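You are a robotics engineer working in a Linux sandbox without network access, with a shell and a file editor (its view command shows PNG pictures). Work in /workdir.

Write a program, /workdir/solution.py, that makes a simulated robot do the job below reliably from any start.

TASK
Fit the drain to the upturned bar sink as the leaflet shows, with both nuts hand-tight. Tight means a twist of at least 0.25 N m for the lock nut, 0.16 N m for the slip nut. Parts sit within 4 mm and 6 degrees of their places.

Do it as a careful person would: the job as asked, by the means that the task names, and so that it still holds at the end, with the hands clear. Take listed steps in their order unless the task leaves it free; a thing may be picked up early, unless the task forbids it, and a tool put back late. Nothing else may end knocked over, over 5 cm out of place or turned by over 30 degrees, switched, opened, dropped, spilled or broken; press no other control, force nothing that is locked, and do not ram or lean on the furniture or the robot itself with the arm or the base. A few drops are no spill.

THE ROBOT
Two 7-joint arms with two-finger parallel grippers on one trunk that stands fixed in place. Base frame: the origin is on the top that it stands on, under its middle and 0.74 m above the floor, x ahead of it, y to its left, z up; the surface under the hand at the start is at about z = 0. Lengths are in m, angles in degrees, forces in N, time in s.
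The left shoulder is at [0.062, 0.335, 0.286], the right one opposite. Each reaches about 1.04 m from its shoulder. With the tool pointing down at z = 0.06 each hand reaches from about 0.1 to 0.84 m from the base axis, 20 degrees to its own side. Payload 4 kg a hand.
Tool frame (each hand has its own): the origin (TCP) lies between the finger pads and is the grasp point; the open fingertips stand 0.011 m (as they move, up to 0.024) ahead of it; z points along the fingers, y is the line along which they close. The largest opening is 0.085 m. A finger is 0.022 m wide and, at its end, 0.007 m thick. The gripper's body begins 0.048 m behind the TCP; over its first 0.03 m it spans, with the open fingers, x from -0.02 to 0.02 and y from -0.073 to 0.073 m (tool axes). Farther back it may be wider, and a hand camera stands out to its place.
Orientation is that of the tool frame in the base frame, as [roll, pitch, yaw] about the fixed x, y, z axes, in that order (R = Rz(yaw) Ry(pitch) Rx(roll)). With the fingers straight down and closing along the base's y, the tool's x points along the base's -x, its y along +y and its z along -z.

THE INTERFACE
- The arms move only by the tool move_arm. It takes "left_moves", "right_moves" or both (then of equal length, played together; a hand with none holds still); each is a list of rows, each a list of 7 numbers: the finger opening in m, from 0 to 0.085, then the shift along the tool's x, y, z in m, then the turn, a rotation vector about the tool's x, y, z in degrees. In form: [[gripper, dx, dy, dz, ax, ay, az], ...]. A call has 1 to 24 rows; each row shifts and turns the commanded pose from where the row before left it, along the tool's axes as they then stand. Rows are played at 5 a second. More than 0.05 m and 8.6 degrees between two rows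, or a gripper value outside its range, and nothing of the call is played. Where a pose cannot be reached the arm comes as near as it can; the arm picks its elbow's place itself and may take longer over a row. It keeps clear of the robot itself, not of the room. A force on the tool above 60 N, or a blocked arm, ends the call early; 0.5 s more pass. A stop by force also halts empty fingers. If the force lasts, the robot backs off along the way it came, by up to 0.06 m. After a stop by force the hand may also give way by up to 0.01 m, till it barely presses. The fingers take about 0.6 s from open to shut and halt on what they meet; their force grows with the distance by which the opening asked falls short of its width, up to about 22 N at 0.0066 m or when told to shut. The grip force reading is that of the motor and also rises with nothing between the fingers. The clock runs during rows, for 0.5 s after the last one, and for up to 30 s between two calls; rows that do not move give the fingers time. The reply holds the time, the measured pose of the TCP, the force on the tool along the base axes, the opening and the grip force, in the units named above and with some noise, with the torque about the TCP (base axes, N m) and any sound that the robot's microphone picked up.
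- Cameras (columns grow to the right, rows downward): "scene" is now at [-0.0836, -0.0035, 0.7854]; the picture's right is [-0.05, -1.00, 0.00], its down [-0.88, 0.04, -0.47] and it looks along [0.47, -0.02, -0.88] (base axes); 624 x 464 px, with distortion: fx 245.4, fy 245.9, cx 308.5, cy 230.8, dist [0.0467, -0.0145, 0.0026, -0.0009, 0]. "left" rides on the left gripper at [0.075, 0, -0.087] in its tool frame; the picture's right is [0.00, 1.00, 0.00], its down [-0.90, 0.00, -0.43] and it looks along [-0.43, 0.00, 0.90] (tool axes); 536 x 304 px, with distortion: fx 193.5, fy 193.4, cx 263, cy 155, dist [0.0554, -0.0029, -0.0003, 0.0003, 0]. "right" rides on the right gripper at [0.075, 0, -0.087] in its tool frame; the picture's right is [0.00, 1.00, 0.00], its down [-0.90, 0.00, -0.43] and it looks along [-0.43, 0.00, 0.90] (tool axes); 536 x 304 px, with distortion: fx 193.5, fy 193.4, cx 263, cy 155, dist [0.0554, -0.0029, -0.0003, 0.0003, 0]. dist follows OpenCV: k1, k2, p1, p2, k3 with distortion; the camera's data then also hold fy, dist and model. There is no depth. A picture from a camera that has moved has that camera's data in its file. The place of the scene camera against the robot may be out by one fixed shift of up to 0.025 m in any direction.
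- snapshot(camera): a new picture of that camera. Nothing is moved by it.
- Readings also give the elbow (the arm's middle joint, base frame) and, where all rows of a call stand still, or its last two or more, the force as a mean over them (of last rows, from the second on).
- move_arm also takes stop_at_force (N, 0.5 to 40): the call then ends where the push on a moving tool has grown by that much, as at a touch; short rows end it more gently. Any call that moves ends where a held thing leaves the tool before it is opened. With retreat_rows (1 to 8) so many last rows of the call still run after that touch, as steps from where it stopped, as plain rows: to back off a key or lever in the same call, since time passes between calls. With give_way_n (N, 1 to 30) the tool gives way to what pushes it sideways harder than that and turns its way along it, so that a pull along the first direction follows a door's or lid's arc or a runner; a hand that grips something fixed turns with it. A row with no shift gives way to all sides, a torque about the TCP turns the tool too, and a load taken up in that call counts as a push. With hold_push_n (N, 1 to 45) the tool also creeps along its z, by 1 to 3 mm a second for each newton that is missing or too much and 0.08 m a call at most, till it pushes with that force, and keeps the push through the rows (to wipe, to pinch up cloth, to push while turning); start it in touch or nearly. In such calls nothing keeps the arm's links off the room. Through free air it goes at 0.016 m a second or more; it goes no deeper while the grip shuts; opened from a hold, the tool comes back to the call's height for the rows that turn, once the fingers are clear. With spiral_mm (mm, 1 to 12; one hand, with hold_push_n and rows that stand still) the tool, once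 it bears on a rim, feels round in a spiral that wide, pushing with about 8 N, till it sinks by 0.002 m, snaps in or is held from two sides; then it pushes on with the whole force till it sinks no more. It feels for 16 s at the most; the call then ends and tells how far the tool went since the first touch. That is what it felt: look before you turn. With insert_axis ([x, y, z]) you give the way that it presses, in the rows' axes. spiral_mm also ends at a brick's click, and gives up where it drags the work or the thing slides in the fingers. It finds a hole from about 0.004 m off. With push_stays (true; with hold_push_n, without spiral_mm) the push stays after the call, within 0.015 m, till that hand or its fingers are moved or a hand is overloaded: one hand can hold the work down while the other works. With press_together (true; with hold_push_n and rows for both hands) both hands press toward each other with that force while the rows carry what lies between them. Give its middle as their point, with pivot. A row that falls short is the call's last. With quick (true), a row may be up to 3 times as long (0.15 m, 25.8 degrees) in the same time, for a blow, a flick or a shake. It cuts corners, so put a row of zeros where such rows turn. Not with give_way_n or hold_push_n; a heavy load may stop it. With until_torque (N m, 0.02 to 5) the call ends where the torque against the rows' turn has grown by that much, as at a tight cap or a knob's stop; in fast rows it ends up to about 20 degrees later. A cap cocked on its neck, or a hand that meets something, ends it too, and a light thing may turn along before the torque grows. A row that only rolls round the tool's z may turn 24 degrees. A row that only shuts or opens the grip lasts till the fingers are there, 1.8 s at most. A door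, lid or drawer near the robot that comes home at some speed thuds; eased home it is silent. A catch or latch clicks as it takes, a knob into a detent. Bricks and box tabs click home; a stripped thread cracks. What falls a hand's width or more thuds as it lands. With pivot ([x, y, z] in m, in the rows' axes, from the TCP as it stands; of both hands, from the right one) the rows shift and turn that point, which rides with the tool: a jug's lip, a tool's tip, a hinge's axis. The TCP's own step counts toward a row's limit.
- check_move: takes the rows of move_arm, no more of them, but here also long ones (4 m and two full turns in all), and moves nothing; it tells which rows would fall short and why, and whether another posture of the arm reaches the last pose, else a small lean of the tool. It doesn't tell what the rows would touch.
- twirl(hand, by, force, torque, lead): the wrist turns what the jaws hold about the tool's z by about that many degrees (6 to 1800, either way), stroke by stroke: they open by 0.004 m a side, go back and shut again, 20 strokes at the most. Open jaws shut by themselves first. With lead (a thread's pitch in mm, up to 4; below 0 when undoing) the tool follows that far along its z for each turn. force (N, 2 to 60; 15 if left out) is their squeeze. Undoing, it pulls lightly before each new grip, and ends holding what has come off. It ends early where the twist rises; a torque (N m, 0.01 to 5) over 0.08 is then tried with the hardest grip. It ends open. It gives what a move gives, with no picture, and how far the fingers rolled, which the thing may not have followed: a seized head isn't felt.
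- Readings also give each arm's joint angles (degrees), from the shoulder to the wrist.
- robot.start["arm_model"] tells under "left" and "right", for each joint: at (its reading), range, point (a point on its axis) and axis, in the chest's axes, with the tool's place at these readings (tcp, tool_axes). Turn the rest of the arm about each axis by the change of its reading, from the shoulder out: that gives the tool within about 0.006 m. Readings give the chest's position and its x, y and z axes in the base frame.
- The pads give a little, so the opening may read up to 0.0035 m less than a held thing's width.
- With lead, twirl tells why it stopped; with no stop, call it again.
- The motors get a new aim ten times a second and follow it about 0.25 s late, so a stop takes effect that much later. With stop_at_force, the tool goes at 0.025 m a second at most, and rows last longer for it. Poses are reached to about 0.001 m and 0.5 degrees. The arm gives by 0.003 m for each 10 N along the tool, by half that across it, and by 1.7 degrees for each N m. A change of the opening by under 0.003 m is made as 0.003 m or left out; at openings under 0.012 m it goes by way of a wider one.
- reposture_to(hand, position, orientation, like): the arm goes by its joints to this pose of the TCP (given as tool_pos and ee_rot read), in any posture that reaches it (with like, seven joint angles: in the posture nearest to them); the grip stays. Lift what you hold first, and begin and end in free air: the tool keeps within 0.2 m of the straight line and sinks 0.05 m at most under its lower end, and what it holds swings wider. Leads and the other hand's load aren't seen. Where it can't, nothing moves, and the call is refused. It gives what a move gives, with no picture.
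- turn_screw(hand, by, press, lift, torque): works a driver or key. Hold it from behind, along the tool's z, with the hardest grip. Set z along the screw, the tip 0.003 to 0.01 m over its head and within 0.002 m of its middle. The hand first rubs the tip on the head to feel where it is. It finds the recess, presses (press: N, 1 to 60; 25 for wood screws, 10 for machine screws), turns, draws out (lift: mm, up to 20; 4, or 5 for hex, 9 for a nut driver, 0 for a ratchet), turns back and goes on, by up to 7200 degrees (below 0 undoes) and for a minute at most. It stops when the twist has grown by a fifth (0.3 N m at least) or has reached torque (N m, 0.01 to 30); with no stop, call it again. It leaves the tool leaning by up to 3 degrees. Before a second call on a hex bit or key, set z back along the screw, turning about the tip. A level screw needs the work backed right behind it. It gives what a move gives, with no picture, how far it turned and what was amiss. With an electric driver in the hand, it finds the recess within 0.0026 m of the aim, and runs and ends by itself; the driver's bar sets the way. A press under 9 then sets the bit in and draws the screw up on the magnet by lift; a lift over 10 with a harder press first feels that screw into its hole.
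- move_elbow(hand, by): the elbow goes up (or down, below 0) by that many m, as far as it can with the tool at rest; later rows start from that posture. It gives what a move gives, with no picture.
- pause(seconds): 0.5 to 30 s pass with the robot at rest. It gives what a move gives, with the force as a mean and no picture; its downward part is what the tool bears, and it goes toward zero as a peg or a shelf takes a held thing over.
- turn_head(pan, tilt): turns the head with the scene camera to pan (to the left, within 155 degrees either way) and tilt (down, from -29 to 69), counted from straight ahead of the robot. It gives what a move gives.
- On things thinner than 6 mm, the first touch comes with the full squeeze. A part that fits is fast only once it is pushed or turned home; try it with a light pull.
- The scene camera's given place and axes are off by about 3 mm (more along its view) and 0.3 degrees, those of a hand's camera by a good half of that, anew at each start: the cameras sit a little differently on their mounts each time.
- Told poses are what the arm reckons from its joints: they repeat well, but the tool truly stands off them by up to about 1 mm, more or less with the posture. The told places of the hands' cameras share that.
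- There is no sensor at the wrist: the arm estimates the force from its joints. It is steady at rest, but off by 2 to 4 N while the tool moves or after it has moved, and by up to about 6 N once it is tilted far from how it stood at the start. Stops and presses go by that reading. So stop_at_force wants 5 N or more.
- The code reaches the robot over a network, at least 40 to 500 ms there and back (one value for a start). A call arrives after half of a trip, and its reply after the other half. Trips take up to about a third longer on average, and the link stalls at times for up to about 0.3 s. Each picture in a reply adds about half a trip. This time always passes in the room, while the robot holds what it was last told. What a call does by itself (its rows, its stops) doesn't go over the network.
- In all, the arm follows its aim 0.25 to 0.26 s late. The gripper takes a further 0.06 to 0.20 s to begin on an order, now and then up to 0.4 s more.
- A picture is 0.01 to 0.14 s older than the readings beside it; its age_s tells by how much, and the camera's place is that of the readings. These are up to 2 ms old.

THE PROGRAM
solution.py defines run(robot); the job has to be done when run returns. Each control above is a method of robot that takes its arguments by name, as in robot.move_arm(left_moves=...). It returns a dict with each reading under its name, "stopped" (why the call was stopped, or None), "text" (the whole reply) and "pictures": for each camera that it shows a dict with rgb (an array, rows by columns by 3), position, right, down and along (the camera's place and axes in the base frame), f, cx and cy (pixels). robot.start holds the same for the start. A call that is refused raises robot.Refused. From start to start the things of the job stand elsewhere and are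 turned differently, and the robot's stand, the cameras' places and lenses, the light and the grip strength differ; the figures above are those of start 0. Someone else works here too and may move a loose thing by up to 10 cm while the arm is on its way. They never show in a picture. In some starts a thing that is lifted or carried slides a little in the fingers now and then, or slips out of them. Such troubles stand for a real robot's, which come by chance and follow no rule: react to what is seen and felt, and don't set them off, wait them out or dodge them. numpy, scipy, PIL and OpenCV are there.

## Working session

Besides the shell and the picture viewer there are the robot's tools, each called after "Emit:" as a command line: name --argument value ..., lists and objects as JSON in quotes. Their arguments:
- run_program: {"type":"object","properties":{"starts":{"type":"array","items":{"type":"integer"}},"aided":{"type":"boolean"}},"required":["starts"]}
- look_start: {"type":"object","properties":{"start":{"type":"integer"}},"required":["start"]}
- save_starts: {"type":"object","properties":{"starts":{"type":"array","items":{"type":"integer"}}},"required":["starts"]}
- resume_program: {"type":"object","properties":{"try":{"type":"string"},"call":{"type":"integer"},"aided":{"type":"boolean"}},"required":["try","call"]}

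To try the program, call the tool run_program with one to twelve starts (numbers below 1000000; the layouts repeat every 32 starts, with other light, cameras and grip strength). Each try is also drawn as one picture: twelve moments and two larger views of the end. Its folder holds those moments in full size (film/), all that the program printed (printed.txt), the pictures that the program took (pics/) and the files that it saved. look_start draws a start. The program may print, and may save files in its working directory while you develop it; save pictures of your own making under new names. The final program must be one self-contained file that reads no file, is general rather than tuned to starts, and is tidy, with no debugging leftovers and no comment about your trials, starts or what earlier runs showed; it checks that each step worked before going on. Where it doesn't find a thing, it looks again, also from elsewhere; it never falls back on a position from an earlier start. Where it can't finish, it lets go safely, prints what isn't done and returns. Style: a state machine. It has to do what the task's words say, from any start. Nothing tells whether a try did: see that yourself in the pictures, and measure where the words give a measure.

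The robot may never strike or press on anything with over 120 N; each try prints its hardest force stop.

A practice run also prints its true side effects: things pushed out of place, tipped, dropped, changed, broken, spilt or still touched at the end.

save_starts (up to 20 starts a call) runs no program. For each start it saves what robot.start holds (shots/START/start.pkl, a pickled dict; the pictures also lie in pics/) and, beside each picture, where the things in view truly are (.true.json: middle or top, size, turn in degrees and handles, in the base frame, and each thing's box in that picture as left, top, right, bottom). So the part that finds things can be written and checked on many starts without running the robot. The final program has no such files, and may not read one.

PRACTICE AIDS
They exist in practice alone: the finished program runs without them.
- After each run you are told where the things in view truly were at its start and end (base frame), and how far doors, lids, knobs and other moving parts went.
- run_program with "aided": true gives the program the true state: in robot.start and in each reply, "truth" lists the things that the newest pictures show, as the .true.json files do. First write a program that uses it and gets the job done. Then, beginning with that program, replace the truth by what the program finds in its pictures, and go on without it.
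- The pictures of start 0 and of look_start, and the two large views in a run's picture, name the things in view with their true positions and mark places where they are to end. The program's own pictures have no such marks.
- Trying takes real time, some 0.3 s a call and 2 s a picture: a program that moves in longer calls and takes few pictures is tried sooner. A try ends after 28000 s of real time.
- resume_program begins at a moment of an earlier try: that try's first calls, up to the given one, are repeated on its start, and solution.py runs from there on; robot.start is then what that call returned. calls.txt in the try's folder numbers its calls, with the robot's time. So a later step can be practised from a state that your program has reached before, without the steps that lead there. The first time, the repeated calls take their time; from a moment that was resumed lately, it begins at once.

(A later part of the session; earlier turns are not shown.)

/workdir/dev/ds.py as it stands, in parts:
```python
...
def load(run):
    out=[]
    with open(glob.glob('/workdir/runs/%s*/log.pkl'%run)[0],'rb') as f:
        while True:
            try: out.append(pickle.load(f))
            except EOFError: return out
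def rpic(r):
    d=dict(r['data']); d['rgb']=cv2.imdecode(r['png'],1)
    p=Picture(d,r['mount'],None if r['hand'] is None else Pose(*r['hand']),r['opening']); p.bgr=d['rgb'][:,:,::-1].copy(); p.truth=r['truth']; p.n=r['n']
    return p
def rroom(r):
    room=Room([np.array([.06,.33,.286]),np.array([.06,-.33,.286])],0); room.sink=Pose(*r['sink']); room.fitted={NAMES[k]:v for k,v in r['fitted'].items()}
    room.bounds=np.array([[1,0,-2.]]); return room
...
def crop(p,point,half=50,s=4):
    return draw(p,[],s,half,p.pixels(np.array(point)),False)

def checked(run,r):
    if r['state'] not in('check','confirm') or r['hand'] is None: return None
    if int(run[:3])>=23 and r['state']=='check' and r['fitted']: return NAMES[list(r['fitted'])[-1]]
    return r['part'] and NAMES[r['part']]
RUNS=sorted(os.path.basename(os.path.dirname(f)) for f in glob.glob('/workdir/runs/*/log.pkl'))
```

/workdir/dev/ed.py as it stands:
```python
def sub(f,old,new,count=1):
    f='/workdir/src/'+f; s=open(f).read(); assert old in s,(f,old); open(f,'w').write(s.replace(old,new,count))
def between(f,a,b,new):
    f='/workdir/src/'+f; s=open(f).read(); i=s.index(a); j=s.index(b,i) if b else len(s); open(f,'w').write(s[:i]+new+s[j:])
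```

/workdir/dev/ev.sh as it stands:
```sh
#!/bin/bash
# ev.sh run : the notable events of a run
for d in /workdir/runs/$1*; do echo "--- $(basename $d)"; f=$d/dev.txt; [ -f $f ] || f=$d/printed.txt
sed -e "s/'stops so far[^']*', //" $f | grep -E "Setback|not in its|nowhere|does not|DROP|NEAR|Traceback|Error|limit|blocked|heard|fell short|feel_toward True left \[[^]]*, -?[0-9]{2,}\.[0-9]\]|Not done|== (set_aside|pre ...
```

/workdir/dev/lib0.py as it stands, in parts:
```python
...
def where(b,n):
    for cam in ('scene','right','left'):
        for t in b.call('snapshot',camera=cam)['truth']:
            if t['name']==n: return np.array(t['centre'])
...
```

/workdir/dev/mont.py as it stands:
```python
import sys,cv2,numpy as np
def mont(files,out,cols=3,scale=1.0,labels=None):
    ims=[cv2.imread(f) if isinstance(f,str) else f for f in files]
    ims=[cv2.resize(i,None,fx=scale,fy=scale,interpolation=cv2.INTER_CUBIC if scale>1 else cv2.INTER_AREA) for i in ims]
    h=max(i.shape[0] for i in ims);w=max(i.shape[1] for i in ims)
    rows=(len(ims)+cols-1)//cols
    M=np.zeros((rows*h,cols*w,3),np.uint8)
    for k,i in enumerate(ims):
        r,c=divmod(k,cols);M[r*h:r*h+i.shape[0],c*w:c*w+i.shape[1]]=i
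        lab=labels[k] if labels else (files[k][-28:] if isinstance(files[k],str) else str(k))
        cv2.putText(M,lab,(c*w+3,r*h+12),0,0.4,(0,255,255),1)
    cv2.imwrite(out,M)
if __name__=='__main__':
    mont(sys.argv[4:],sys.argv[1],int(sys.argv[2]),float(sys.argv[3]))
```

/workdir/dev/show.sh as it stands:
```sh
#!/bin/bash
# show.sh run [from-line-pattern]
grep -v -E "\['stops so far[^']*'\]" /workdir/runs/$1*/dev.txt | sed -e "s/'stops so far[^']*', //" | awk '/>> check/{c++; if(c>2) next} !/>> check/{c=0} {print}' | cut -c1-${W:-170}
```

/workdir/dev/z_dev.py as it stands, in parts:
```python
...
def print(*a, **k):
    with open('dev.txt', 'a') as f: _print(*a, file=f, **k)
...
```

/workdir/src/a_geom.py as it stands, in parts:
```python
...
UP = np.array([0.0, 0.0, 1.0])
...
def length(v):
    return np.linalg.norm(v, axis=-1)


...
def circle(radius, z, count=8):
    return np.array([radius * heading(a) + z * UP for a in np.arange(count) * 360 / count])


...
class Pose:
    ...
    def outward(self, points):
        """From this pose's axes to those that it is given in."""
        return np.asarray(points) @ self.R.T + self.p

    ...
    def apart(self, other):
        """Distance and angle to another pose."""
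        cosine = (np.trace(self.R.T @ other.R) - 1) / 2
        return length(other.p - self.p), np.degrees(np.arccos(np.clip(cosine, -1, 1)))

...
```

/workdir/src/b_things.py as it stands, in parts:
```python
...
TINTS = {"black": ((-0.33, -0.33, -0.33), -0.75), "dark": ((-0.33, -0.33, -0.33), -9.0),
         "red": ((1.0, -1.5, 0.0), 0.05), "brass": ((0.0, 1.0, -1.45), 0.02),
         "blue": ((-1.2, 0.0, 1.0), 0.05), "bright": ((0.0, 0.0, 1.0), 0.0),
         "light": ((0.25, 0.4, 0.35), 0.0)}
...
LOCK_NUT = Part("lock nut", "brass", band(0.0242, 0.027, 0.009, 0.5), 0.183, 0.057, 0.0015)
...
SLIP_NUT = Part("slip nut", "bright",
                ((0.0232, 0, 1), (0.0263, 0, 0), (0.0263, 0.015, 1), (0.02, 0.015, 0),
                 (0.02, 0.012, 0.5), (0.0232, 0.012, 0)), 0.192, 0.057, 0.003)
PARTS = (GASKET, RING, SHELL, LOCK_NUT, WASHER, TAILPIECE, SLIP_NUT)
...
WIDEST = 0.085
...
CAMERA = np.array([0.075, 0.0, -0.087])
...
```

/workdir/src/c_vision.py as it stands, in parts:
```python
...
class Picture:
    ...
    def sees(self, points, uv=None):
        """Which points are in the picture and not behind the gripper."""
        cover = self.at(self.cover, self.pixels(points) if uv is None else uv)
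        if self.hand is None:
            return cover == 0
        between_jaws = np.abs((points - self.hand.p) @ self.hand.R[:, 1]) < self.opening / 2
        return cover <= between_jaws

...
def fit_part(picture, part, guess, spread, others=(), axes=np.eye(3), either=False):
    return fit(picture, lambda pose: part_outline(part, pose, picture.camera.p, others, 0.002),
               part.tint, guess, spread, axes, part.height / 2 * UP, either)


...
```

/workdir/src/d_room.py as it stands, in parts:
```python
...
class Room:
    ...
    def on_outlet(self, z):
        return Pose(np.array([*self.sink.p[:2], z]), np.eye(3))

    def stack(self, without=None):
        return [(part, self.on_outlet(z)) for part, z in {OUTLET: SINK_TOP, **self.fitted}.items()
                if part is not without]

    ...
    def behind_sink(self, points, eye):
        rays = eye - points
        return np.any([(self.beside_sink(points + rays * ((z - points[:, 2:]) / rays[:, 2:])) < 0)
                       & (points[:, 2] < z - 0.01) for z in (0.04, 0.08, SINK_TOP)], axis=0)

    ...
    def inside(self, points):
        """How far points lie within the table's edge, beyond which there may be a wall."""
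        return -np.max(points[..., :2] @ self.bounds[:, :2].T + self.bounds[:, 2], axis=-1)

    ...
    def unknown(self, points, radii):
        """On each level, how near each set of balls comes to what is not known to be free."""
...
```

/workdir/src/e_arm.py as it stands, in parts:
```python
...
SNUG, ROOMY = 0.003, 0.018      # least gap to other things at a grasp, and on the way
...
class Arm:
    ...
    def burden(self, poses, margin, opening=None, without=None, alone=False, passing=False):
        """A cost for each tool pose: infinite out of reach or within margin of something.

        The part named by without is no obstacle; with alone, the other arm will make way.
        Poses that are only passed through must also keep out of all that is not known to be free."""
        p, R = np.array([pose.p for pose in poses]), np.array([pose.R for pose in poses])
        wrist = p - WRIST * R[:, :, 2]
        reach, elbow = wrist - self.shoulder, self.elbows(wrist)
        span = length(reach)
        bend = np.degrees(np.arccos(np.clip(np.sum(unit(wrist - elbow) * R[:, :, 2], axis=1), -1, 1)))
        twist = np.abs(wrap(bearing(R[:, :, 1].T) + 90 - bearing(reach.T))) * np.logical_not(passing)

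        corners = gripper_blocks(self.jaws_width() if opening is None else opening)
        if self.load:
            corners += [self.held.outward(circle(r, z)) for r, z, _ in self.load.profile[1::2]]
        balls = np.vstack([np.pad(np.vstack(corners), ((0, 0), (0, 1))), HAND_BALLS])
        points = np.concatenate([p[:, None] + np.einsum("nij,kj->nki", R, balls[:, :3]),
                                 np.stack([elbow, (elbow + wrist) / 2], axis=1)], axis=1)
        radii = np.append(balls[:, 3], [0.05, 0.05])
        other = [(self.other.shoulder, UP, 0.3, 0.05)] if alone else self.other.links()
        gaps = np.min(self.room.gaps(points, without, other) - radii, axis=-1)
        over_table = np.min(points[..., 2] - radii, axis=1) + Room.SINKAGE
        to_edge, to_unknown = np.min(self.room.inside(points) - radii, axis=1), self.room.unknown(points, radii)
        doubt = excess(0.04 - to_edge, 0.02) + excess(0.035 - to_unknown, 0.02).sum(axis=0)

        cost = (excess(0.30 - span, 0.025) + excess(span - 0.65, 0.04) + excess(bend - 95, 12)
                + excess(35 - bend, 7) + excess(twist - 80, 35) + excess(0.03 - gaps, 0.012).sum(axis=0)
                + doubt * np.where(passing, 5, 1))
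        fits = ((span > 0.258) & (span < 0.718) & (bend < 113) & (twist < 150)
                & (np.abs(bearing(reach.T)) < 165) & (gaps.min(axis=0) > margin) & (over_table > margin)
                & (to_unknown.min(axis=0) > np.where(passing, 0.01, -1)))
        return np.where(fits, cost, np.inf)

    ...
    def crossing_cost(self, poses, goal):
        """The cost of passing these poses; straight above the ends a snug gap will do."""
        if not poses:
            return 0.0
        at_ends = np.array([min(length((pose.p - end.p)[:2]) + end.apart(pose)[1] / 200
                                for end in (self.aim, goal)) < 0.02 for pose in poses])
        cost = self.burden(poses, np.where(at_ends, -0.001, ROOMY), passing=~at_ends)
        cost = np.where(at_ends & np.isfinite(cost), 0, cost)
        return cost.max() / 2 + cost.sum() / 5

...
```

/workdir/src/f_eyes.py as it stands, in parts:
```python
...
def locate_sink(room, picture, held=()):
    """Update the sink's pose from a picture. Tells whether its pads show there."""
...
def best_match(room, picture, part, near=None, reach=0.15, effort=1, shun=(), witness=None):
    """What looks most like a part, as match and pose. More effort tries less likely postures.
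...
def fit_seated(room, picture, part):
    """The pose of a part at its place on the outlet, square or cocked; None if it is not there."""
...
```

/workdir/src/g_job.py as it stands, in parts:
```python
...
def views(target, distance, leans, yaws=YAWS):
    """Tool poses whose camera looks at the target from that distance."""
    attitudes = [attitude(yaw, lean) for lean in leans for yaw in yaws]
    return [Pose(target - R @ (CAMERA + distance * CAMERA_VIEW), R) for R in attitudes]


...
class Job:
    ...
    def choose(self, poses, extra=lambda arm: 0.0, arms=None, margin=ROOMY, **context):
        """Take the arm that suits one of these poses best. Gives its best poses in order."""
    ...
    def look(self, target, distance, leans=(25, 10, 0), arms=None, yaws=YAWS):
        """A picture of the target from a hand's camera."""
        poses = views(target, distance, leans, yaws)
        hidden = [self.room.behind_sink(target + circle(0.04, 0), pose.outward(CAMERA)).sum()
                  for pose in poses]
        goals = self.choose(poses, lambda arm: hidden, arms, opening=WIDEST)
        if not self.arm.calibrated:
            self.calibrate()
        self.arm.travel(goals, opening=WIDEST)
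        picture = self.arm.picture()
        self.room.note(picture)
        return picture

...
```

```bash
cd /workdir; N=14 dev/ev.sh 040 | grep -v "Not done"; echo; W=170 dev/show.sh 040_start26 | sed -n '/find \[lock nut/,$p' | grep -v travel | head -70
```

```text
--- 040_start22
Setback: the slip nut slipped out of the jaws.
Setback: the slip nut slipped out of the jaws.
--- 040_start26
Setback: the lock nut slipped out of the jaws.
Setback: the lock nut slipped out of the jaws.
The lock nut is not in its place.
   ## NEAR 290 left find {'drain leaflet': (np.float64(0.007), [0.5, 0.3, 0.253])}
   ## NEAR 291 left find {'drain leaflet': (np.float64(-0.011), [0.5, 0.3, 0.175])}
   ## NEAR 292 left find {'drain leaflet': (np.float64(-0.011), [0.5, 0.3, 0.175])}
   ## NEAR 295 left find {'drain leaflet': (np.float64(0.0), [0.5, 0.3, 0.208])}
   ## NEAR 339 left find {'drain leaflet': (np.float64(0.0), [0.468, 0.48, 0.221])}
   ## NEAR 340 left find {'drain leaflet': (np.float64(0.0), [0.468, 0.48, 0.181])}
   ## NEAR 341 left find {'drain leaflet': (np.float64(0.0), [0.468, 0.48, 0.181])}
   ## NEAR 344 left find {'drain leaflet': (np.float64(0.0), [0.468, 0.48, 0.221])}
The lock nut is nowhere to be seen.
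--- 040_start27
Setback: the rubber gasket slipped out of the jaws.
--- 040_start28
The lock nut is not in its place.
   ## NEAR 309 left find {'drain leaflet': (np.float64(-0.01), [0.485, 0.265, 0.175])}
   ## NEAR 310 left find {'drain leaflet': (np.float64(-0.01), [0.485, 0.265, 0.175])}
   ## NEAR 318 left find {'drain leaflet': (np.float64(0.0), [0.485, 0.265, 0.214])}
   ## NEAR 365 left find {'drain leaflet': (np.float64(0.005), [0.468, 0.48, 0.181])}
   ## NEAR 366 left find {'drain leaflet': (np.float64(0.005), [0.468, 0.48, 0.181])}
   ## NEAR 369 left find {'drain leaflet': (np.float64(0.013), [0.468, 0.48, 0.221])}
The lock nut is nowhere to be seen.
--- 040_start29
Setback: the tailpiece washer slipped out of the jaws.
Setback: the jaws did not close on the tailpiece washer.
Setback: the jaws did not close on the tailpiece washer.
Setback: the jaws did not close on the tailpiece washer.
Setback: the jaws did not close on the tailpiece washer.
Setback: the jaws did not close on the tailpiece washer.
Setback: the jaws did not close on the tailpiece washer.
Setback: the jaws did not close on the tailpiece washer.
Setback: the jaws did not close on the tailpiece washer.
   ## NEAR 390 right pick {'tailpiece': (np.float64(0.0), [0.403, -0.381, 0.031])}
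    391 right feel_toward True left [-6.2, -0.5, -19.5] F [-0.2, -0.6, 1.9]
   ## NEAR 391 right pick {'tailpiece': (np.float64(0.006), [0.423, -0.381, 0.103])}
Setback: the fingers met something on the way to the tailpiece washer.
   ## NEAR 411 left pick {'tailpiece': (np.float64(0.004), [0.405, -0.382, 0.031])}
--- 040_start30
    310 right feel_toward True left [0.1, -0.3, -50.7] F [0.5, -1.5, -1.5] foot 0.2573
    314 right feel_toward True left [0.9, 0.3, -50.0] F [1.6, -0.8, 0.0] foot 0.2566
    320 right feel_toward True left [-0.3, -0.2, -47.9] F [0.7, 0.2, 0.5] foot 0.2564
--- 040_start31
Setback: the lock shell slipped out of the jaws.
Setback: the lock nut slipped out of the jaws.
    358 left feel_toward True left [0.0, 0.3, -47.5] F [-0.9, 0.2, -2.5] foot 0.2548

== find [lock nut] call 146 t=212
    150 best_match lock nut e3 0.81 at [555.8, -255.7, -0.0] tilt 0 err [0.8, 1.3, -0.5] (true tilt 0)
== fetch [lock nut] call 150 t=216
== pick [lock nut] call 150 t=216
    154 again 0.83 at [554.7, -256.6, -0.0] tilt 0 err [-0.3, 0.4, -0.5] (true tilt 0)
    157 right feel_toward False left [-0.5, 0.1, -0.3] F [-0.9, 0.3, 1.5]
    160 again 0.77 at [554.1, -257.8, -0.0] tilt 0 err [-0.9, -0.8, -0.5] (true tilt 0)
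    161 right grasp opening 0.0568 force 32.4 held [0.2, 0.0, 20.8] slant 0
     >> 163 move_arm ['stopped in row 3 (right hand): the held thing left the tool; the commanded pose is now the measured one']
Setback: the lock nut slipped out of the jaws.
== recover [lock nut] call 163 t=237
== find [lock nut] call 166 t=240
    170 best_match lock nut e3 0.84 at [554.6, -254.8, -0.0] tilt 0 err [0.6, 2.2, -0.5] (true tilt 0)
== fetch [lock nut] call 170 t=243
== pick [lock nut] call 170 t=243
    174 again 0.81 at [553.6, -256.3, 0.0] tilt 0 err [-0.4, 0.7, -0.5] (true tilt 0)
    176 right feel_toward False left [-0.0, -0.1, 0.2] F [0.1, 0.4, 0.4]
    178 again 0.77 at [553.1, -257.7, 0.0] tilt 0 err [-0.9, -0.7, -0.5] (true tilt 0)
    179 right grasp opening 0.0568 force 32.3 held [-0.2, 0.0, 21.0] slant -0
== place [lock nut] call 181 t=262
     >> 183 move_arm ['stopped in row 15 (right hand): the held thing left the tool; the commanded pose is now the measured one']
Setback: the lock nut slipped out of the jaws.
== recover [lock nut] call 183 t=266
== check [lock nut] call 185 t=268
    189 locate_sink True [359.2, -30.1] yaw 90.1 err [-0.8, -0.1]
    189 fit_seated lock nut None true [0.452, -0.088, 0.132] [0.127, 0.136] tilt 180 yaw -51.0
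    189 best_match lock nut e3 0.81 at [450.7, -87.5, 127.0] tilt 0 err [-1.3, 0.5, -0.5] (true tilt 180)
    194 best_match lock nut W e3 0.52 at [451.5, -87.8, 127.0] tilt 0 err [-0.5, 0.2, -0.5] (true tilt 180)
The lock nut is not in its place.
== find [lock nut] call 194 t=280
    198 locate_sink True [359.8, -30.1] yaw 90.1 err [-0.2, -0.1]
    198 best_match lock nut e3 0.00 ([0.452, -0.088, 0.132], 180)
    204 best_match lock nut e1 0.00 ([0.452, -0.088, 0.132], 180)
    206 best_match lock nut e2 0.33 at [686.1, -429.4, 24.5] tilt 65 err [234.4, -345.5, -105.6] (true tilt 180)
    208 best_match lock nut e2 0.38 at [565.6, -82.1, 24.5] tilt 65 err [117.4, 7.4, -105.6] (true tilt 180)
    210 best_match lock nut e2 0.42 at [665.1, -420.3, 24.5] tilt 65 err [212.6, -336.3, -105.6] (true tilt 180)
    216 best_match lock nut e3 0.15 at [713.4, -454.3, 42.5] tilt 65 err [261.4, -370.3, -87.6] (true tilt 180)
    221 locate_sink True [359.3, -29.9] yaw 90.0 err [-0.7, 0.1]
    221 best_match lock nut e3 0.84 at [450.2, -86.9, 127.0] tilt 0 err [-1.8, 1.1, -0.5] (true tilt 180)
    225 best_match lock nut W e3 0.59 at [451.2, -87.6, 127.0] tilt 0 err [-0.8, 0.4, -0.5] (true tilt 180)
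    229 best_match lock nut e3 0.00 ([0.452, -0.088, 0.132], 180)
    234 best_match lock nut e3 0.34 at [452.2, -124.3, 151.5] tilt 65 err [2.2, -32.8, 21.4] (true tilt 180)
    239 best_match lock nut e3 0.00 ([0.452, -0.088, 0.132], 180)
    244 best_match lock nut e3 0.00 ([0.452, -0.088, 0.132], 180)
    249 best_match lock nut e3 0.00 ([0.452, -0.088, 0.132], 180)
    257 best_match lock nut e3 0.00 ([0.452, -0.088, 0.132], 180)
    262 best_match lock nut e3 0.00 ([0.452, -0.088, 0.132], 180)
    266 best_match lock nut e3 0.00 ([0.452, -0.088, 0.132], 180)
    274 best_match lock nut e3 0.00 ([0.452, -0.088, 0.132], 180)
    288 best_match lock nut e3 0.00 ([0.452, -0.088, 0.132], 180)
   ## NEAR 290 left find {'drain leaflet': (np.float64(0.007), [0.5, 0.3, 0.253])}
   ## NEAR 291 left find {'drain leaflet': (np.float64(-0.011), [0.5, 0.3, 0.175])}
   ## NEAR 292 left find {'drain leaflet': (np.float64(-0.011), [0.5, 0.3, 0.175])}
    294 best_match lock nut e3 0.00 ([0.452, -0.088, 0.132], 180)
   ## NEAR 295 left find {'drain leaflet': (np.float64(0.0), [0.5, 0.3, 0.208])}
    302 best_match lock nut e3 0.00 ([0.452, -0.088, 0.132], 180)
    311 best_match lock nut e3 0.00 ([0.452, -0.088, 0.132], 180)
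    318 best_match lock nut e3 0.00 ([0.452, -0.088, 0.132], 180)
    327 best_match lock nut e3 0.00 ([0.452, -0.088, 0.132], 180)
    335 best_match lock nut e3 0.00 ([0.452, -0.088, 0.132], 180)
   ## NEAR 339 left find {'drain leaflet': (np.float64(0.0), [0.468, 0.48, 0.221])}
   ## NEAR 340 left find {'drain leaflet': (np.float64(0.0), [0.468, 0.48, 0.181])}
   ## NEAR 341 left find {'drain leaflet': (np.float64(0.0), [0.468, 0.48, 0.181])}
    343 best_match lock nut e3 0.00 ([0.452, -0.088, 0.132], 180)
   ## NEAR 344 left find {'drain leaflet': (np.float64(0.0), [0.468, 0.48, 0.221])}
    351 best_match lock nut e3 0.00 ([0.452, -0.088, 0.132], 180)
    358 best_match lock nut e3 0.00 ([0.452, -0.088, 0.132], 180)
    365 best_match lock nut e3 0.00 ([0.452, -0.088, 0.132], 180)
    370 best_match lock nut e3 0.00 ([0.452, -0.088, 0.132], 180)
    378 best_match lock nut e3 0.00 ([0.452, -0.088, 0.132], 180)
```

```bash
cd /workdir; W=170 dev/show.sh 040_start28 | sed -n '/place \[lock nut/,$p' | head -24;  W=170 dev/show.sh 040_start29 | sed -n '/find \[tailpiece washer/,$p' | head -70
```

```text
== place [lock nut] call 174 t=289
    179 right travel [ 0.362 -0.032  0.241] yaw -45 lean -16 q [27, 21, -8, 95, -14, 67, -74]
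    180 fit_held SLIDE [1.3, 0.6, 2.1] 6.3  at [360.6, -32.1, 215.6] tilt 6 err [-0.7, -0.8, 1.1] (true tilt 5)
    180 locate_sink True [358.4, -31.2] yaw 89.8 err [-1.6, -1.2]
    182 fit_held kept at [358.8, -31.1, 217.5] tilt 0 err [-0.2, -1.1, 1.0] (true tilt 1)
    182 locate_sink True [358.5, -31.2] yaw 89.8 err [-1.5, -1.2]
     >> 184 move_arm ['stopped in row 8 (right hand): the force on the tool changed by as much as was asked; the commanded pose now l']
    184 right feel_toward True left [-0.2, -0.4, -4.7] F [-0.4, 0.0, -0.7] foot 0.1837
== check [lock nut] call 186 t=307
    189 right travel [ 0.401 -0.074  0.279] yaw -45 lean -22 q [17, 23, -7, 88, -18, 78, -64]
    190 locate_sink True [358.4, -31.1] yaw 90.0 err [-0.6, -1.1]
    190 fit_seated lock nut None true [0.359, -0.03, 0.187] [0.183, 0.192] tilt 0 yaw 34.0
    190 best_match lock nut e3 0.38 at [372.6, -37.5, 195.3] tilt 18 err [12.4, -8.1, 12.6] (true tilt 0)
The lock nut is not in its place.
== find [lock nut] call 190 t=310
    193 right travel [ 0.394 -0.067  0.358] yaw -45 lean 0 q [33, 15, -6, 79, 2, 85, -85]
    194 locate_sink True [358.3, -31.6] yaw 89.8 err [-0.7, -1.6]
    194 best_match lock nut e3 0.16 at [393.5, -40.9, 211.5] tilt 65 err [30.9, -9.0, 26.4] (true tilt 0)
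    199 right travel [ 0.277 -0.455  0.38 ] yaw -30 lean 0 q [-25, -9, 4, 101, 0, 88, -1]
    200 best_match lock nut e1 0.28 at [730.7, -563.1, -0.0] tilt 0 err [371.7, -533.1, -182.5] (true tilt 0)
    202 best_match lock nut e2 0.41 at [649.3, -415.2, 27.0] tilt 90 err [288.0, -389.2, -160.0] (true tilt 0)
    206 right travel [ 0.662 -0.367  0.175] yaw 75 lean 0 q [-10, 47, -14, 61, 10, 74, 72]
    207 best_match lock nut e3 0.21 at [660.4, -449.5, 42.5] tilt 65 err [301.2, -423.6, -142.6] (true tilt 0)
    211 right travel [ 0.277 -0.455  0.38 ] yaw -30 lean 0 q [-27, -9, 3, 101, 0, 88, 0]
== find [tailpiece washer] call 221 t=492
    225 right travel [ 0.466 -0.413  0.175] yaw 45 lean 0 q [0, 23, 16, 105, -8, 53, 64]
    226 best_match tailpiece washer e3 0.97 at [431.1, -448.6, 0.0] tilt 0 err [1.1, 1.4, -0.2] (true tilt 0)
== fetch [tailpiece washer] call 226 t=500
== pick [tailpiece washer] call 226 t=500
    230 right travel [ 0.438 -0.444  0.104] yaw 30 lean -8 q [-6, 31, 9, 108, 1, 47, 44]
    231 again 0.96 at [430.3, -449.0, 0.0] tilt 0 err [0.3, 1.0, -0.2] (true tilt 0)
    233 right feel_toward False left [0.3, -0.1, 0.6] F [-0.8, -0.5, -0.4]
    235 again 0.83 at [430.0, -449.7, 0.0] tilt 0 err [0.0, 0.3, -0.2] (true tilt 0)
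    236 right grasp opening 0.0333 force 34.1 held [6.2, 0.0, 28.9] slant -8
== place [tailpiece washer] call 238 t=516
     >> 240 move_arm ['stopped in row 5 (right hand): the held thing left the tool; the commanded pose is now the measured one']
Setback: the tailpiece washer slipped out of the jaws.
== recover [tailpiece washer] call 240 t=518
== find [tailpiece washer] call 241 t=520
    244 right travel [ 0.497 -0.32   0.175] yaw 30 lean 0 q [5, 25, 5, 100, -3, 55, 32]
    245 best_match tailpiece washer e3 0.96 at [414.4, -386.3, 0.0] tilt 0 err [-0.6, 0.7, -0.2] (true tilt 180)
== fetch [tailpiece washer] call 245 t=522
== pick [tailpiece washer] call 245 t=522
    249 right travel [ 0.42  -0.392  0.104] yaw -45 lean -8 q [-8, 29, 7, 112, -10, 47, -23]
    250 again 0.96 at [414.7, -384.4, 0.0] tilt 0 err [-0.3, 2.6, -0.2] (true tilt 180)
    252 right feel_toward False left [0.5, -0.6, 0.9] F [-2.2, -0.9, -3.5]
    254 again 0.83 at [413.6, -383.6, 0.0] tilt 0 err [-1.4, 3.4, -0.2] (true tilt 180)
Setback: the jaws did not close on the tailpiece washer.
== recover [tailpiece washer] call 255 t=539
== find [tailpiece washer] call 258 t=542
    261 right travel [ 0.449 -0.419  0.175] yaw -45 lean 0 q [-5, 21, 11, 107, -5, 52, -27]
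    262 best_match tailpiece washer e3 0.98 at [416.4, -383.6, 0.0] tilt 0 err [0.4, 2.4, -0.2] (true tilt 180)
== fetch [tailpiece washer] call 262 t=544
== pick [tailpiece washer] call 262 t=544
    265 right travel [ 0.419 -0.392  0.104] yaw -75 lean -8 q [-6, 27, 13, 116, -19, 43, -43]
    266 again 0.97 at [416.9, -383.2, 0.0] tilt 0 err [0.9, 2.8, -0.2] (true tilt 180)
    268 right feel_toward False left [-0.3, -0.0, 0.4] F [-1.5, -0.7, -1.9]
    270 again 0.85 at [416.3, -381.8, 0.0] tilt 0 err [0.3, 4.2, -0.2] (true tilt 180)
Setback: the jaws did not close on the tailpiece washer.
== recover [tailpiece washer] call 271 t=558
== find [tailpiece washer] call 274 t=561
    278 right travel [ 0.429 -0.43   0.175] yaw -75 lean 0 q [-10, 19, 7, 110, -3, 51, -56]
    279 best_match tailpiece washer e3 0.99 at [418.7, -382.8, 0.0] tilt 0
== fetch [tailpiece washer] call 279 t=565
== pick [tailpiece washer] call 279 t=565
    282 right travel [ 0.421 -0.375  0.104] yaw -105 lean 8 q [13, 26, 18, 118, 1, 38, -102]
    283 again 0.99 at [418.9, -383.5, 0.0] tilt 0
    285 right feel_toward False left [-0.1, 0.0, 0.4] F [0.6, 0.3, -0.8]
    287 again 0.79 at [418.7, -384.1, 0.0] tilt 0
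Setback: the jaws did not close on the tailpiece washer.
== recover [tailpiece washer] call 288 t=579
== find [tailpiece washer] call 291 t=582
    294 right travel [ 0.419 -0.434  0.175] yaw -90 lean 0 q [-8, 18, 10, 112, -4, 50, -69]
    295 best_match tailpiece washer e3 0.99 at [404.0, -380.6, 0.0] tilt 0 err [2.0, 2.4, -0.2] (true tilt 180)
== fetch [tailpiece washer] call 295 t=584
== pick [tailpiece washer] call 295 t=584
    300 right travel [ 0.408 -0.373  0.104] yaw 60 lean -8 q [-9, 27, -11, 117, 18, 42, 45]
    301 again 0.95 at [402.4, -383.8, 0.0] tilt 0 err [0.4, -0.8, -0.2] (true tilt 180)
    303 right feel_toward False left [0.5, -0.0, 0.1] F [-0.5, -2.5, -3.1]
    305 again 0.56 at [402.6, -383.8, 0.0] tilt 0 err [0.6, -0.8, -0.2] (true tilt 180)
Setback: the jaws did not close on the tailpiece washer.
== recover [tailpiece washer] call 306 t=605
== find [tailpiece washer] call 309 t=608
    312 right travel [ 0.428 -0.34   0.175] yaw 60 lean 0 q [-16, 18, -18, 113, 8, 50, 54]
    313 best_match tailpiece washer e3 0.98 at [401.5, -382.9, 0.0] tilt 0 err [-0.5, 0.1, -0.2] (true tilt 180)
== fetch [tailpiece washer] call 313 t=611
== pick [tailpiece washer] call 313 t=611
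    317 right travel [ 0.402 -0.402  0.103] yaw 90 lean 16 q [-36, 29, -15, 117, -11, 42, 121]
    318 again 0.99 at [403.1, -383.5, 0.0] tilt 0 err [1.1, -0.5, -0.2] (true tilt 180)
    320 right feel_toward False left [-0.4, -0.1, -0.1] F [1.5, -1.4, -0.6]
    322 again 0.94 at [402.8, -383.7, 0.0] tilt 0 err [0.8, -0.7, -0.2] (true tilt 180)
Setback: the jaws did not close on the tailpiece washer.
== recover [tailpiece washer] call 323 t=626
== find [tailpiece washer] call 326 t=629
```

```bash
cd /workdir/dev; cat > t.py <<'E'
from ds import *
ims=[];lab=[]
for run,name,ns,h in (('040_start26','lock nut',(189,194,198,225),40),('040_start28','lock nut',(177,182,190,194),40),('040_start29','tailpiece washer',(226,231,235,245,250,254,318,322),40)):
  for r in load(run):
    if r['n'] in ns and r['hand'] is not None:
        p=rpic(r); t=r['truth'].get(name)
        ims.append(crop(p,t['centre'],h,4)); lab.append('%s %d tilt %s'%(run[4:],r['n'],t['tilt']))
mont(ims,'m.png',4,1,lab)
E
python3 t.py; grep -n "force on the tool pa" -B6 -A3 ../runs/040_start29/dev.txt | cut -c1-170
```

```text
278-== fetch [tailpiece washer] call 446 t=808
279-== pick [tailpiece washer] call 446 t=808
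280-    449 right travel [ 0.409 -0.389  0.104] yaw -75 lean -8 q [-26, 27, -13, 117, -2, 40, -60]
281-    450 again 0.97 at [406.1, -380.2, 0.0] tilt 0
282-    452 right feel_toward False left [-0.4, 0.1, 0.3] F [0.0, 0.3, -2.6]
283-    454 again 0.84 at [405.4, -379.0, 0.0] tilt 0
284:     >> 455 move_arm ['stops so far: 1, the hardest at 60 N', 'stopped in row 1 (right hand): the force on the tool passed its limit at 60 N (the readings are from af
285-Setback: the jaws did not close on the tailpiece washer.
286-== recover [tailpiece washer] call 455 t=820
287-     >> 456 move_arm ['stops so far: 1, the hardest at 60 N']
```

View /workdir/dev/m.png

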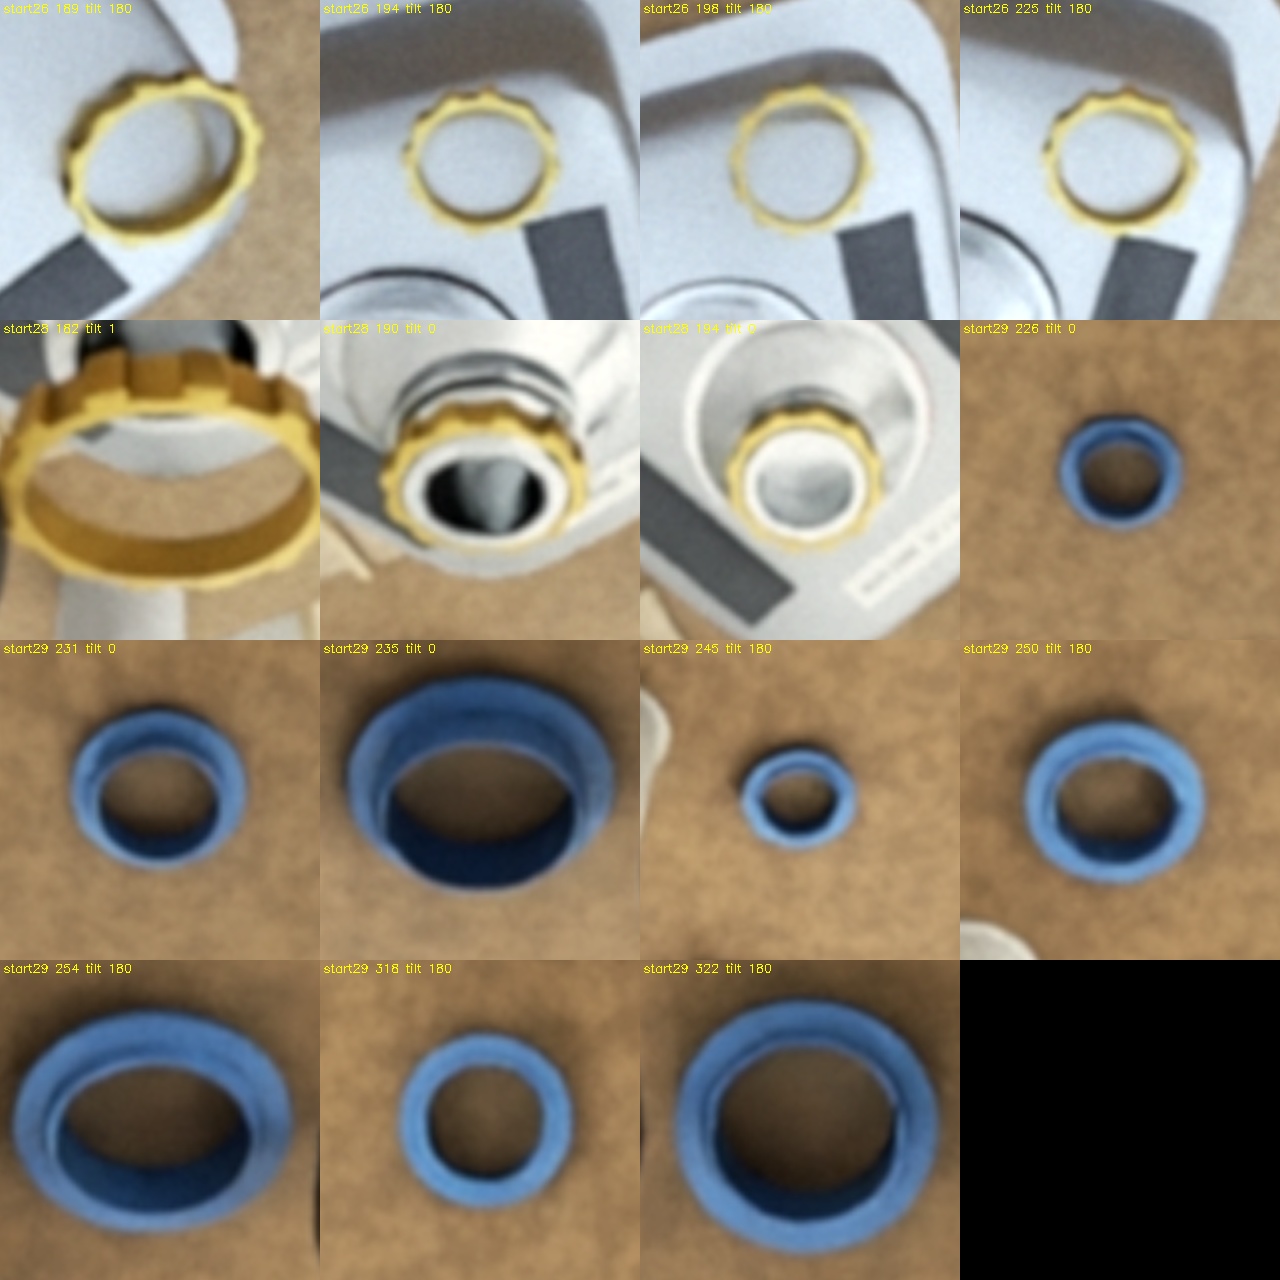

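```bash
cd /workdir/dev; cat bench.py bseat.py; python3 - <<'E'
from ed import *
sub('e_arm.py','''        Poses that are only passed through must also keep out of all that is not known to be free."""''','''        With a roomy margin, the hand must also keep out of all that is not known to be free."""''')
sub('e_arm.py',"* np.logical_not(passing)","* (not passing)")
sub('e_arm.py',"doubt * np.where(passing, 5, 1))","doubt * (5 if passing else 1))")
sub('e_arm.py',"(to_unknown.min(axis=0) > np.where(passing, 0.01, -1)))","(to_unknown.min(axis=0) > margin - 0.008))")
sub('e_arm.py','''        at_ends = np.array([min(length((pose.p - end.p)[:2]) + end.apart(pose)[1] / 200
                                for end in (self.aim, goal)) < 0.02 for pose in poses])
        cost = self.burden(poses, np.where(at_ends, -0.001, ROOMY), passing=~at_ends)''','''        at_ends = [min(length((pose.p - end.p)[:2]) + end.apart(pose)[1] / 200
                       for end in (self.aim, goal)) < 0.02 for pose in poses]
        cost = self.burden(poses, np.where(at_ends, -0.001, ROOMY), passing=True)''')
sub('e_arm.py','''        to_edge, to_unknown = np.min(self.room.inside(points) - radii, axis=1), self.room.unknown(points, radii)
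''','''        to_edge = np.min(self.room.inside(points) - radii, axis=1)
        to_unknown = self.room.unknown(points, radii)
''')
sub('g_job.py','''        """A picture of the target from a hand's camera."""
        poses = views(target, distance, leans, yaws)
        hidden = [self.room.behind_sink(target + circle(0.04, 0), pose.outward(CAMERA)).sum()
                  for pose in poses]
        goals = self.choose(poses, lambda arm: hidden, arms, opening=WIDEST)''','''        """A picture of the target from a hand's camera, at that distance if there is room."""
        poses = [pose for more in (0, 0.07, 0.2) for pose in views(target, distance + more, leans, yaws)]
        costs = [self.room.behind_sink(target + circle(0.04, 0), eye).sum()
                 + 120 * (length(eye - target) - distance) for eye in (pose.outward(CAMERA) for pose in poses)]
        goals = self.choose(poses, lambda arm: costs, arms, opening=WIDEST)''')
E
```

```text
# true and false matches in logged hand pictures
from ds import *
import sys
from multiprocessing import Pool
runs=sys.argv[2:]; effort=int(sys.argv[1])
recs=[(run,r) for run in runs for r in load(run) if r['hand'] is not None and r['state'] in('find','pick','check') and r['sink'] is not None and r['truth']]
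def one(a):
    run,r=a; p=rpic(r); room=rroom(r); out=[]
    centre=p.camera.p+p.camera.R[:,2]*(p.camera.p[2]/-p.camera.R[2,2])
    for part in PARTS:
        t=tpose(r,part)
        if t and t.p[2]<0.01: room.loose[part]=t
    for part in PARTS:
        if r['state']=='check' and r['part']==part.name: room.fitted[part]=part.seat
    for part in PARTS:
        if part in room.fitted or (r['load'] and r['part']==part.name): continue
        if effort>1 and PARTS.index(part)>PARTS.index(NAMES[r['part']])+1 and part not in (TAILPIECE,SLIP_NUT): continue
        t=r['truth'].get(part.name)
        t0=time.time()
        tm=None
        if t and length((np.array(t['centre'])-centre)[:2])<0.2:
            m,pose=best_match(room,p,part,np.array(t['centre']),0.03,effort)
            tm=(round(float(m),2), None if pose is None else round(float(1000*length(pose.outward(part.height/2*UP)-t['centre'])),1), round(float(length(p.camera.p-t['centre'])),2), round(float(p.sees(np.array(t['centre'])+circle(part.radius,0)).mean()),2))
        m,pose=best_match(room,p,part,centre,0.25 if effort<3 else 0.18,effort,[np.array(t['centre'])] if t else [])
        out.append((run,r['n'],part.name,tm,round(float(m),2),None if pose is None else (pose.p,pose.R),time.time()-t0))
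    return out
if __name__=='__main__':
    with Pool(2) as P: R=[x for o in P.map(one,recs[::1 if effort==1 else 3]) for x in o]
    pickle.dump(R,open('/tmp/bench%d.pkl'%effort,'wb'))
    for part in PARTS:
        X=[x for x in R if x[2]==part.name]
        print(part.name,'time %.1f'%np.mean([x[6] for x in X]))
        print('  true',sorted([x[3] for x in X if x[3]],key=lambda t:t[0])[:14])
        print('  false',sorted([(x[4],x[0][-2:],x[1]) for x in X])[::-1][:10])
from ds import *
ims=[];lab=[]
names=sys.argv[1].split(',')
for run in sys.argv[2:]:
  for r in load(run):
    if r['state'] not in('check','confirm') or r['hand'] is None or not r['part']: continue
    part=NAMES[r['part']]
    if part.name not in [globals()[n].name for n in names] or part.name not in r['truth']: continue
    p=rpic(r);room=rroom(r); room.fitted.pop(part,None)
    if not locate_sink(room,p): continue
    t=r['truth'][part.name]; z=fit_seated(room,p,part)
    print(run,r['n'],part.name,z if z is None else round(z*1000,1),t['centre'],t['foot_top_z'],t['tilt'])
    pose=room.on_outlet(z if z else part.seat)
    ims.append(draw(p,[(part_outline(part,pose,p.camera.p,room.stack(without=part)),pose)],4,40 if part.radius<0.04 else 55,None,False));lab.append('%s %d'%(run[:3]+run[-2:],r['n']))
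mont(ims[:20],'dev/m.png',5,1,lab)
```

```bash
cd /workdir/dev; cat > bbrass.py <<'E'
from ds import *
from multiprocessing import Pool
VARS={'old':((0,1,-1.45),0.02),'yel':((0.5,0.5,-1),0.0),'y115':((0.3,0.7,-1.15),-0.1),'y125':((0,1,-1.2),-0.15),'g1':((0,1,-1),0.0),'g1c':((0,1,-1),0.28)}
def one(run):
    out=[]
    for r in load(run):
        t=r['truth'].get('lock nut')
        if r['hand'] is None or not t or r['part']!='lock nut' or r['sink'] is None or r['state'].startswith('tighten'): continue
        p=rpic(r); room=rroom(r); room.fitted.pop(LOCK_NUT,None); c=np.array(t['centre'])
        if 10<t['tilt']<170 or p.sees(c+circle(0.027,0)).mean()<0.7 or length(p.camera.p-c)>0.4: continue
        kind='held' if r['load'] else 'table' if c[2]<0.05 else 'seat' if c[2]>0.17 else 'sink'
        g=Pose(c-0.0045*UP,np.eye(3)); row={}
        for k,v in VARS.items():
            TINTS['brass']=v; p.slopes={}
            m,pose=fit_part(p,LOCK_NUT,g,(0.002,0.002,0.0003,0,0,0),room.stack() if kind=='seat' else (),either=False)
            f=0
            if r['state'] in('find','check'):
                room.lifted.add(LOCK_NUT)
                f=best_match(room,p,LOCK_NUT,c,0.2,1,[c])[0]
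                if kind=='seat' and 0: pass
            row[k]=(m,1000*length(pose.p-g.p),f)
        out.append((run,r['n'],kind,row))
    return out
R=[x for o in Pool(2).map(one,[r for r in RUNS if r[:3]>='030']) for x in o]
for kind in('table','seat','sink','held'):
    X=[x for x in R if x[2]==kind]; print(kind,len(X))
    for k in VARS:
        a=np.array([x[3][k] for x in X]); print('  %5s min %.2f p10 %.2f med %.2f  err mean %.2f max %.1f  false max %.2f'%(k,a[:,0].min(),np.percentile(a[:,0],10),np.median(a[:,0]),a[:,1].mean(),a[:,1].max(),a[:,2].max()))
E
export OMP_NUM_THREADS=1 OPENBLAS_NUM_THREADS=1; time python3 bbrass.py
```

```text
table 91
    old min 0.57 p10 0.65 med 0.84  err mean 0.98 max 2.7  false max 0.31
    yel min 0.60 p10 0.82 med 0.88  err mean 1.34 max 3.1  false max 0.00
   y115 min 0.61 p10 0.83 med 0.89  err mean 1.23 max 2.3  false max 0.25
   y125 min 0.62 p10 0.81 med 0.89  err mean 1.10 max 2.2  false max 0.25
     g1 min 0.61 p10 0.80 med 0.88  err mean 1.33 max 3.1  false max 0.00
    g1c min 0.59 p10 0.69 med 0.84  err mean 1.33 max 3.1  false max 0.31
seat 25
    old min 0.24 p10 0.34 med 0.47  err mean 1.46 max 2.4  false max 0.00
    yel min 0.44 p10 0.52 med 0.62  err mean 1.48 max 2.5  false max 0.00
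   y115 min 0.40 p10 0.49 med 0.61  err mean 1.55 max 2.6  false max 0.00
   y125 min 0.40 p10 0.48 med 0.60  err mean 1.56 max 2.7  false max 0.00
     g1 min 0.48 p10 0.51 med 0.61  err mean 1.53 max 2.7  false max 0.00
    g1c min 0.39 p10 0.47 med 0.58  err mean 1.53 max 2.7  false max 0.00
sink 9
    old min 0.27 p10 0.47 med 0.80  err mean 0.85 max 2.2  false max 0.00
    yel min 0.80 p10 0.81 med 0.90  err mean 1.17 max 1.4  false max 0.00
   y115 min 0.79 p10 0.81 med 0.91  err mean 1.02 max 1.8  false max 0.00
   y125 min 0.77 p10 0.80 med 0.91  err mean 0.98 max 1.9  false max 0.00
     g1 min 0.77 p10 0.80 med 0.89  err mean 1.19 max 1.5  false max 0.00
    g1c min 0.64 p10 0.68 med 0.84  err mean 1.19 max 1.5  false max 0.00
held 24
    old min 0.52 p10 0.56 med 0.63  err mean 1.18 max 2.6  false max 0.00
    yel min 0.59 p10 0.62 med 0.74  err mean 1.28 max 2.6  false max 0.00
   y115 min 0.60 p10 0.63 med 0.75  err mean 1.26 max 2.6  false max 0.00
   y125 min 0.61 p10 0.63 med 0.74  err mean 1.25 max 2.6  false max 0.00
     g1 min 0.59 p10 0.61 med 0.73  err mean 1.27 max 2.6  false max 0.00
    g1c min 0.34 p10 0.46 med 0.55  err mean 1.27 max 2.6  false max 0.00
real	0m29.452s
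user	0m52.017s
sys	0m1.944s
```

```bash
cd /workdir/dev; python3 - <<'E'
from ed import *
sub('b_things.py','"brass": ((0.0, 1.0, -1.45), 0.02)','"brass": ((0.0, 1.0, -1.2), -0.15)')
E
cat > bseat.py <<'E'
from ds import *
from multiprocessing import Pool
def sq(room,p,part):
    return fit_part(p,part,room.on_outlet(part.seat),(4e-4,4e-4,0.001,0,0,0),room.stack(without=part),either=True)[0]
def one(run):
    out=[]
    for r in load(run):
        if r['state']!='check' or r['hand'] is None or not r['fitted']: continue
        part=checked(run,r); p=rpic(r); room=rroom(r); room.fitted.pop(part,None)
        if not locate_sink(room,p) or abs(length(p.camera.p-room.on_outlet(part.seat).p)-0.22)>0.02: continue
        t=r['truth'].get(part.name)
        there=bool(t) and length(np.array(t['centre'])-room.on_outlet(part.seat+part.height/2).p)<0.004 and min(t['tilt'],180-t['tilt'])<6
        out.append((part.name,there,round(sq(room,p,part),2),run[:3]+run[-2:],r['n'],fit_seated(room,p,part) is not None))
        if there and part is not SLIP_NUT:
            nxt=PARTS[PARTS.index(part)+1]; room.fitted[part]=part.seat
            if part is not LOCK_NUT: out.append((nxt.name,False,round(sq(room,p,nxt),2),run[:3]+run[-2:],r['n'],fit_seated(room,p,nxt) is not None))
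    return out
R=[x for o in Pool(2).map(one,[r for r in RUNS if r[:3]>='030']) for x in o]
for part in PARTS:
    for there in(True,False):
        X=sorted([x[2:] for x in R if x[0]==part.name and x[1]==there],reverse=not there)
        print(part.name,there,len(X),'med',X and X[len(X)//2][0],[(float(a),b,c,d) for a,b,c,d in X[:4]])
E
export OMP_NUM_THREADS=1 OPENBLAS_NUM_THREADS=1; time python3 bseat.py
```

```text
rubber gasket True 27 med 0.91 [(0.8, '04026', 79, True), (0.83, '03516', 87, True), (0.85, '03517', 85, True), (0.86, '03518', 81, True)]
rubber gasket False 0 med [] []
friction ring True 24 med 0.92 [(0.83, '04028', 104, True), (0.85, '03926', 111, True), (0.85, '04026', 114, True), (0.86, '034t3', 116, True)]
friction ring False 31 med 0.0 [(0.21, '03211', 135, False), (0.03, '032t4', 192, False), (0.0, '04031', 61, False), (0.0, '04030', 79, False)]
lock shell True 24 med 0.78 [(0.66, '03926', 142, True), (0.7, '04026', 146, True), (0.72, '03922', 172, True), (0.73, '03923', 154, True)]
lock shell False 24 med 0.35 [(0.46, '03519', 116, False), (0.42, '03922', 111, False), (0.42, '03520', 91, False), (0.41, '04030', 112, False)]
lock nut True 23 med 0.67 [(0.54, '034t9', 198, True), (0.56, '04028', 190, True), (0.58, '034t6', 198, True), (0.58, '04031', 218, True)]
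lock nut False 26 med 0.02 [(0.17, '04031', 171, False), (0.17, '03514', 158, False), (0.16, '03921', 160, False), (0.14, '04022', 156, False)]
tailpiece washer True 20 med 0.97 [(0.88, '04030', 255, True), (0.92, '03518', 258, True), (0.92, '04027', 320, True), (0.93, '03925', 303, True)]
tailpiece washer False 0 med [] []
tailpiece True 21 med 0.82 [(0.71, '03924', 309, True), (0.75, '04030', 284, True), (0.77, '03512', 283, True), (0.77, '03925', 331, True)]
tailpiece False 37 med 0.28 [(0.33, '04030', 255, False), (0.33, '03520', 250, False), (0.33, '03519', 290, False), (0.33, '03518', 258, False)]
slip nut True 21 med 0.79 [(0.62, '03520', 322, True), (0.7, '03924', 346, True), (0.72, '034t9', 398, True), (0.74, '03512', 332, True)]
slip nut False 21 med 0.3 [(0.48, '03516', 322, True), (0.45, '03517', 279, True), (0.42, '03519', 550, True), (0.35, '04030', 284, False)]
real	0m23.579s
user	0m41.875s
sys	0m0.899s
```

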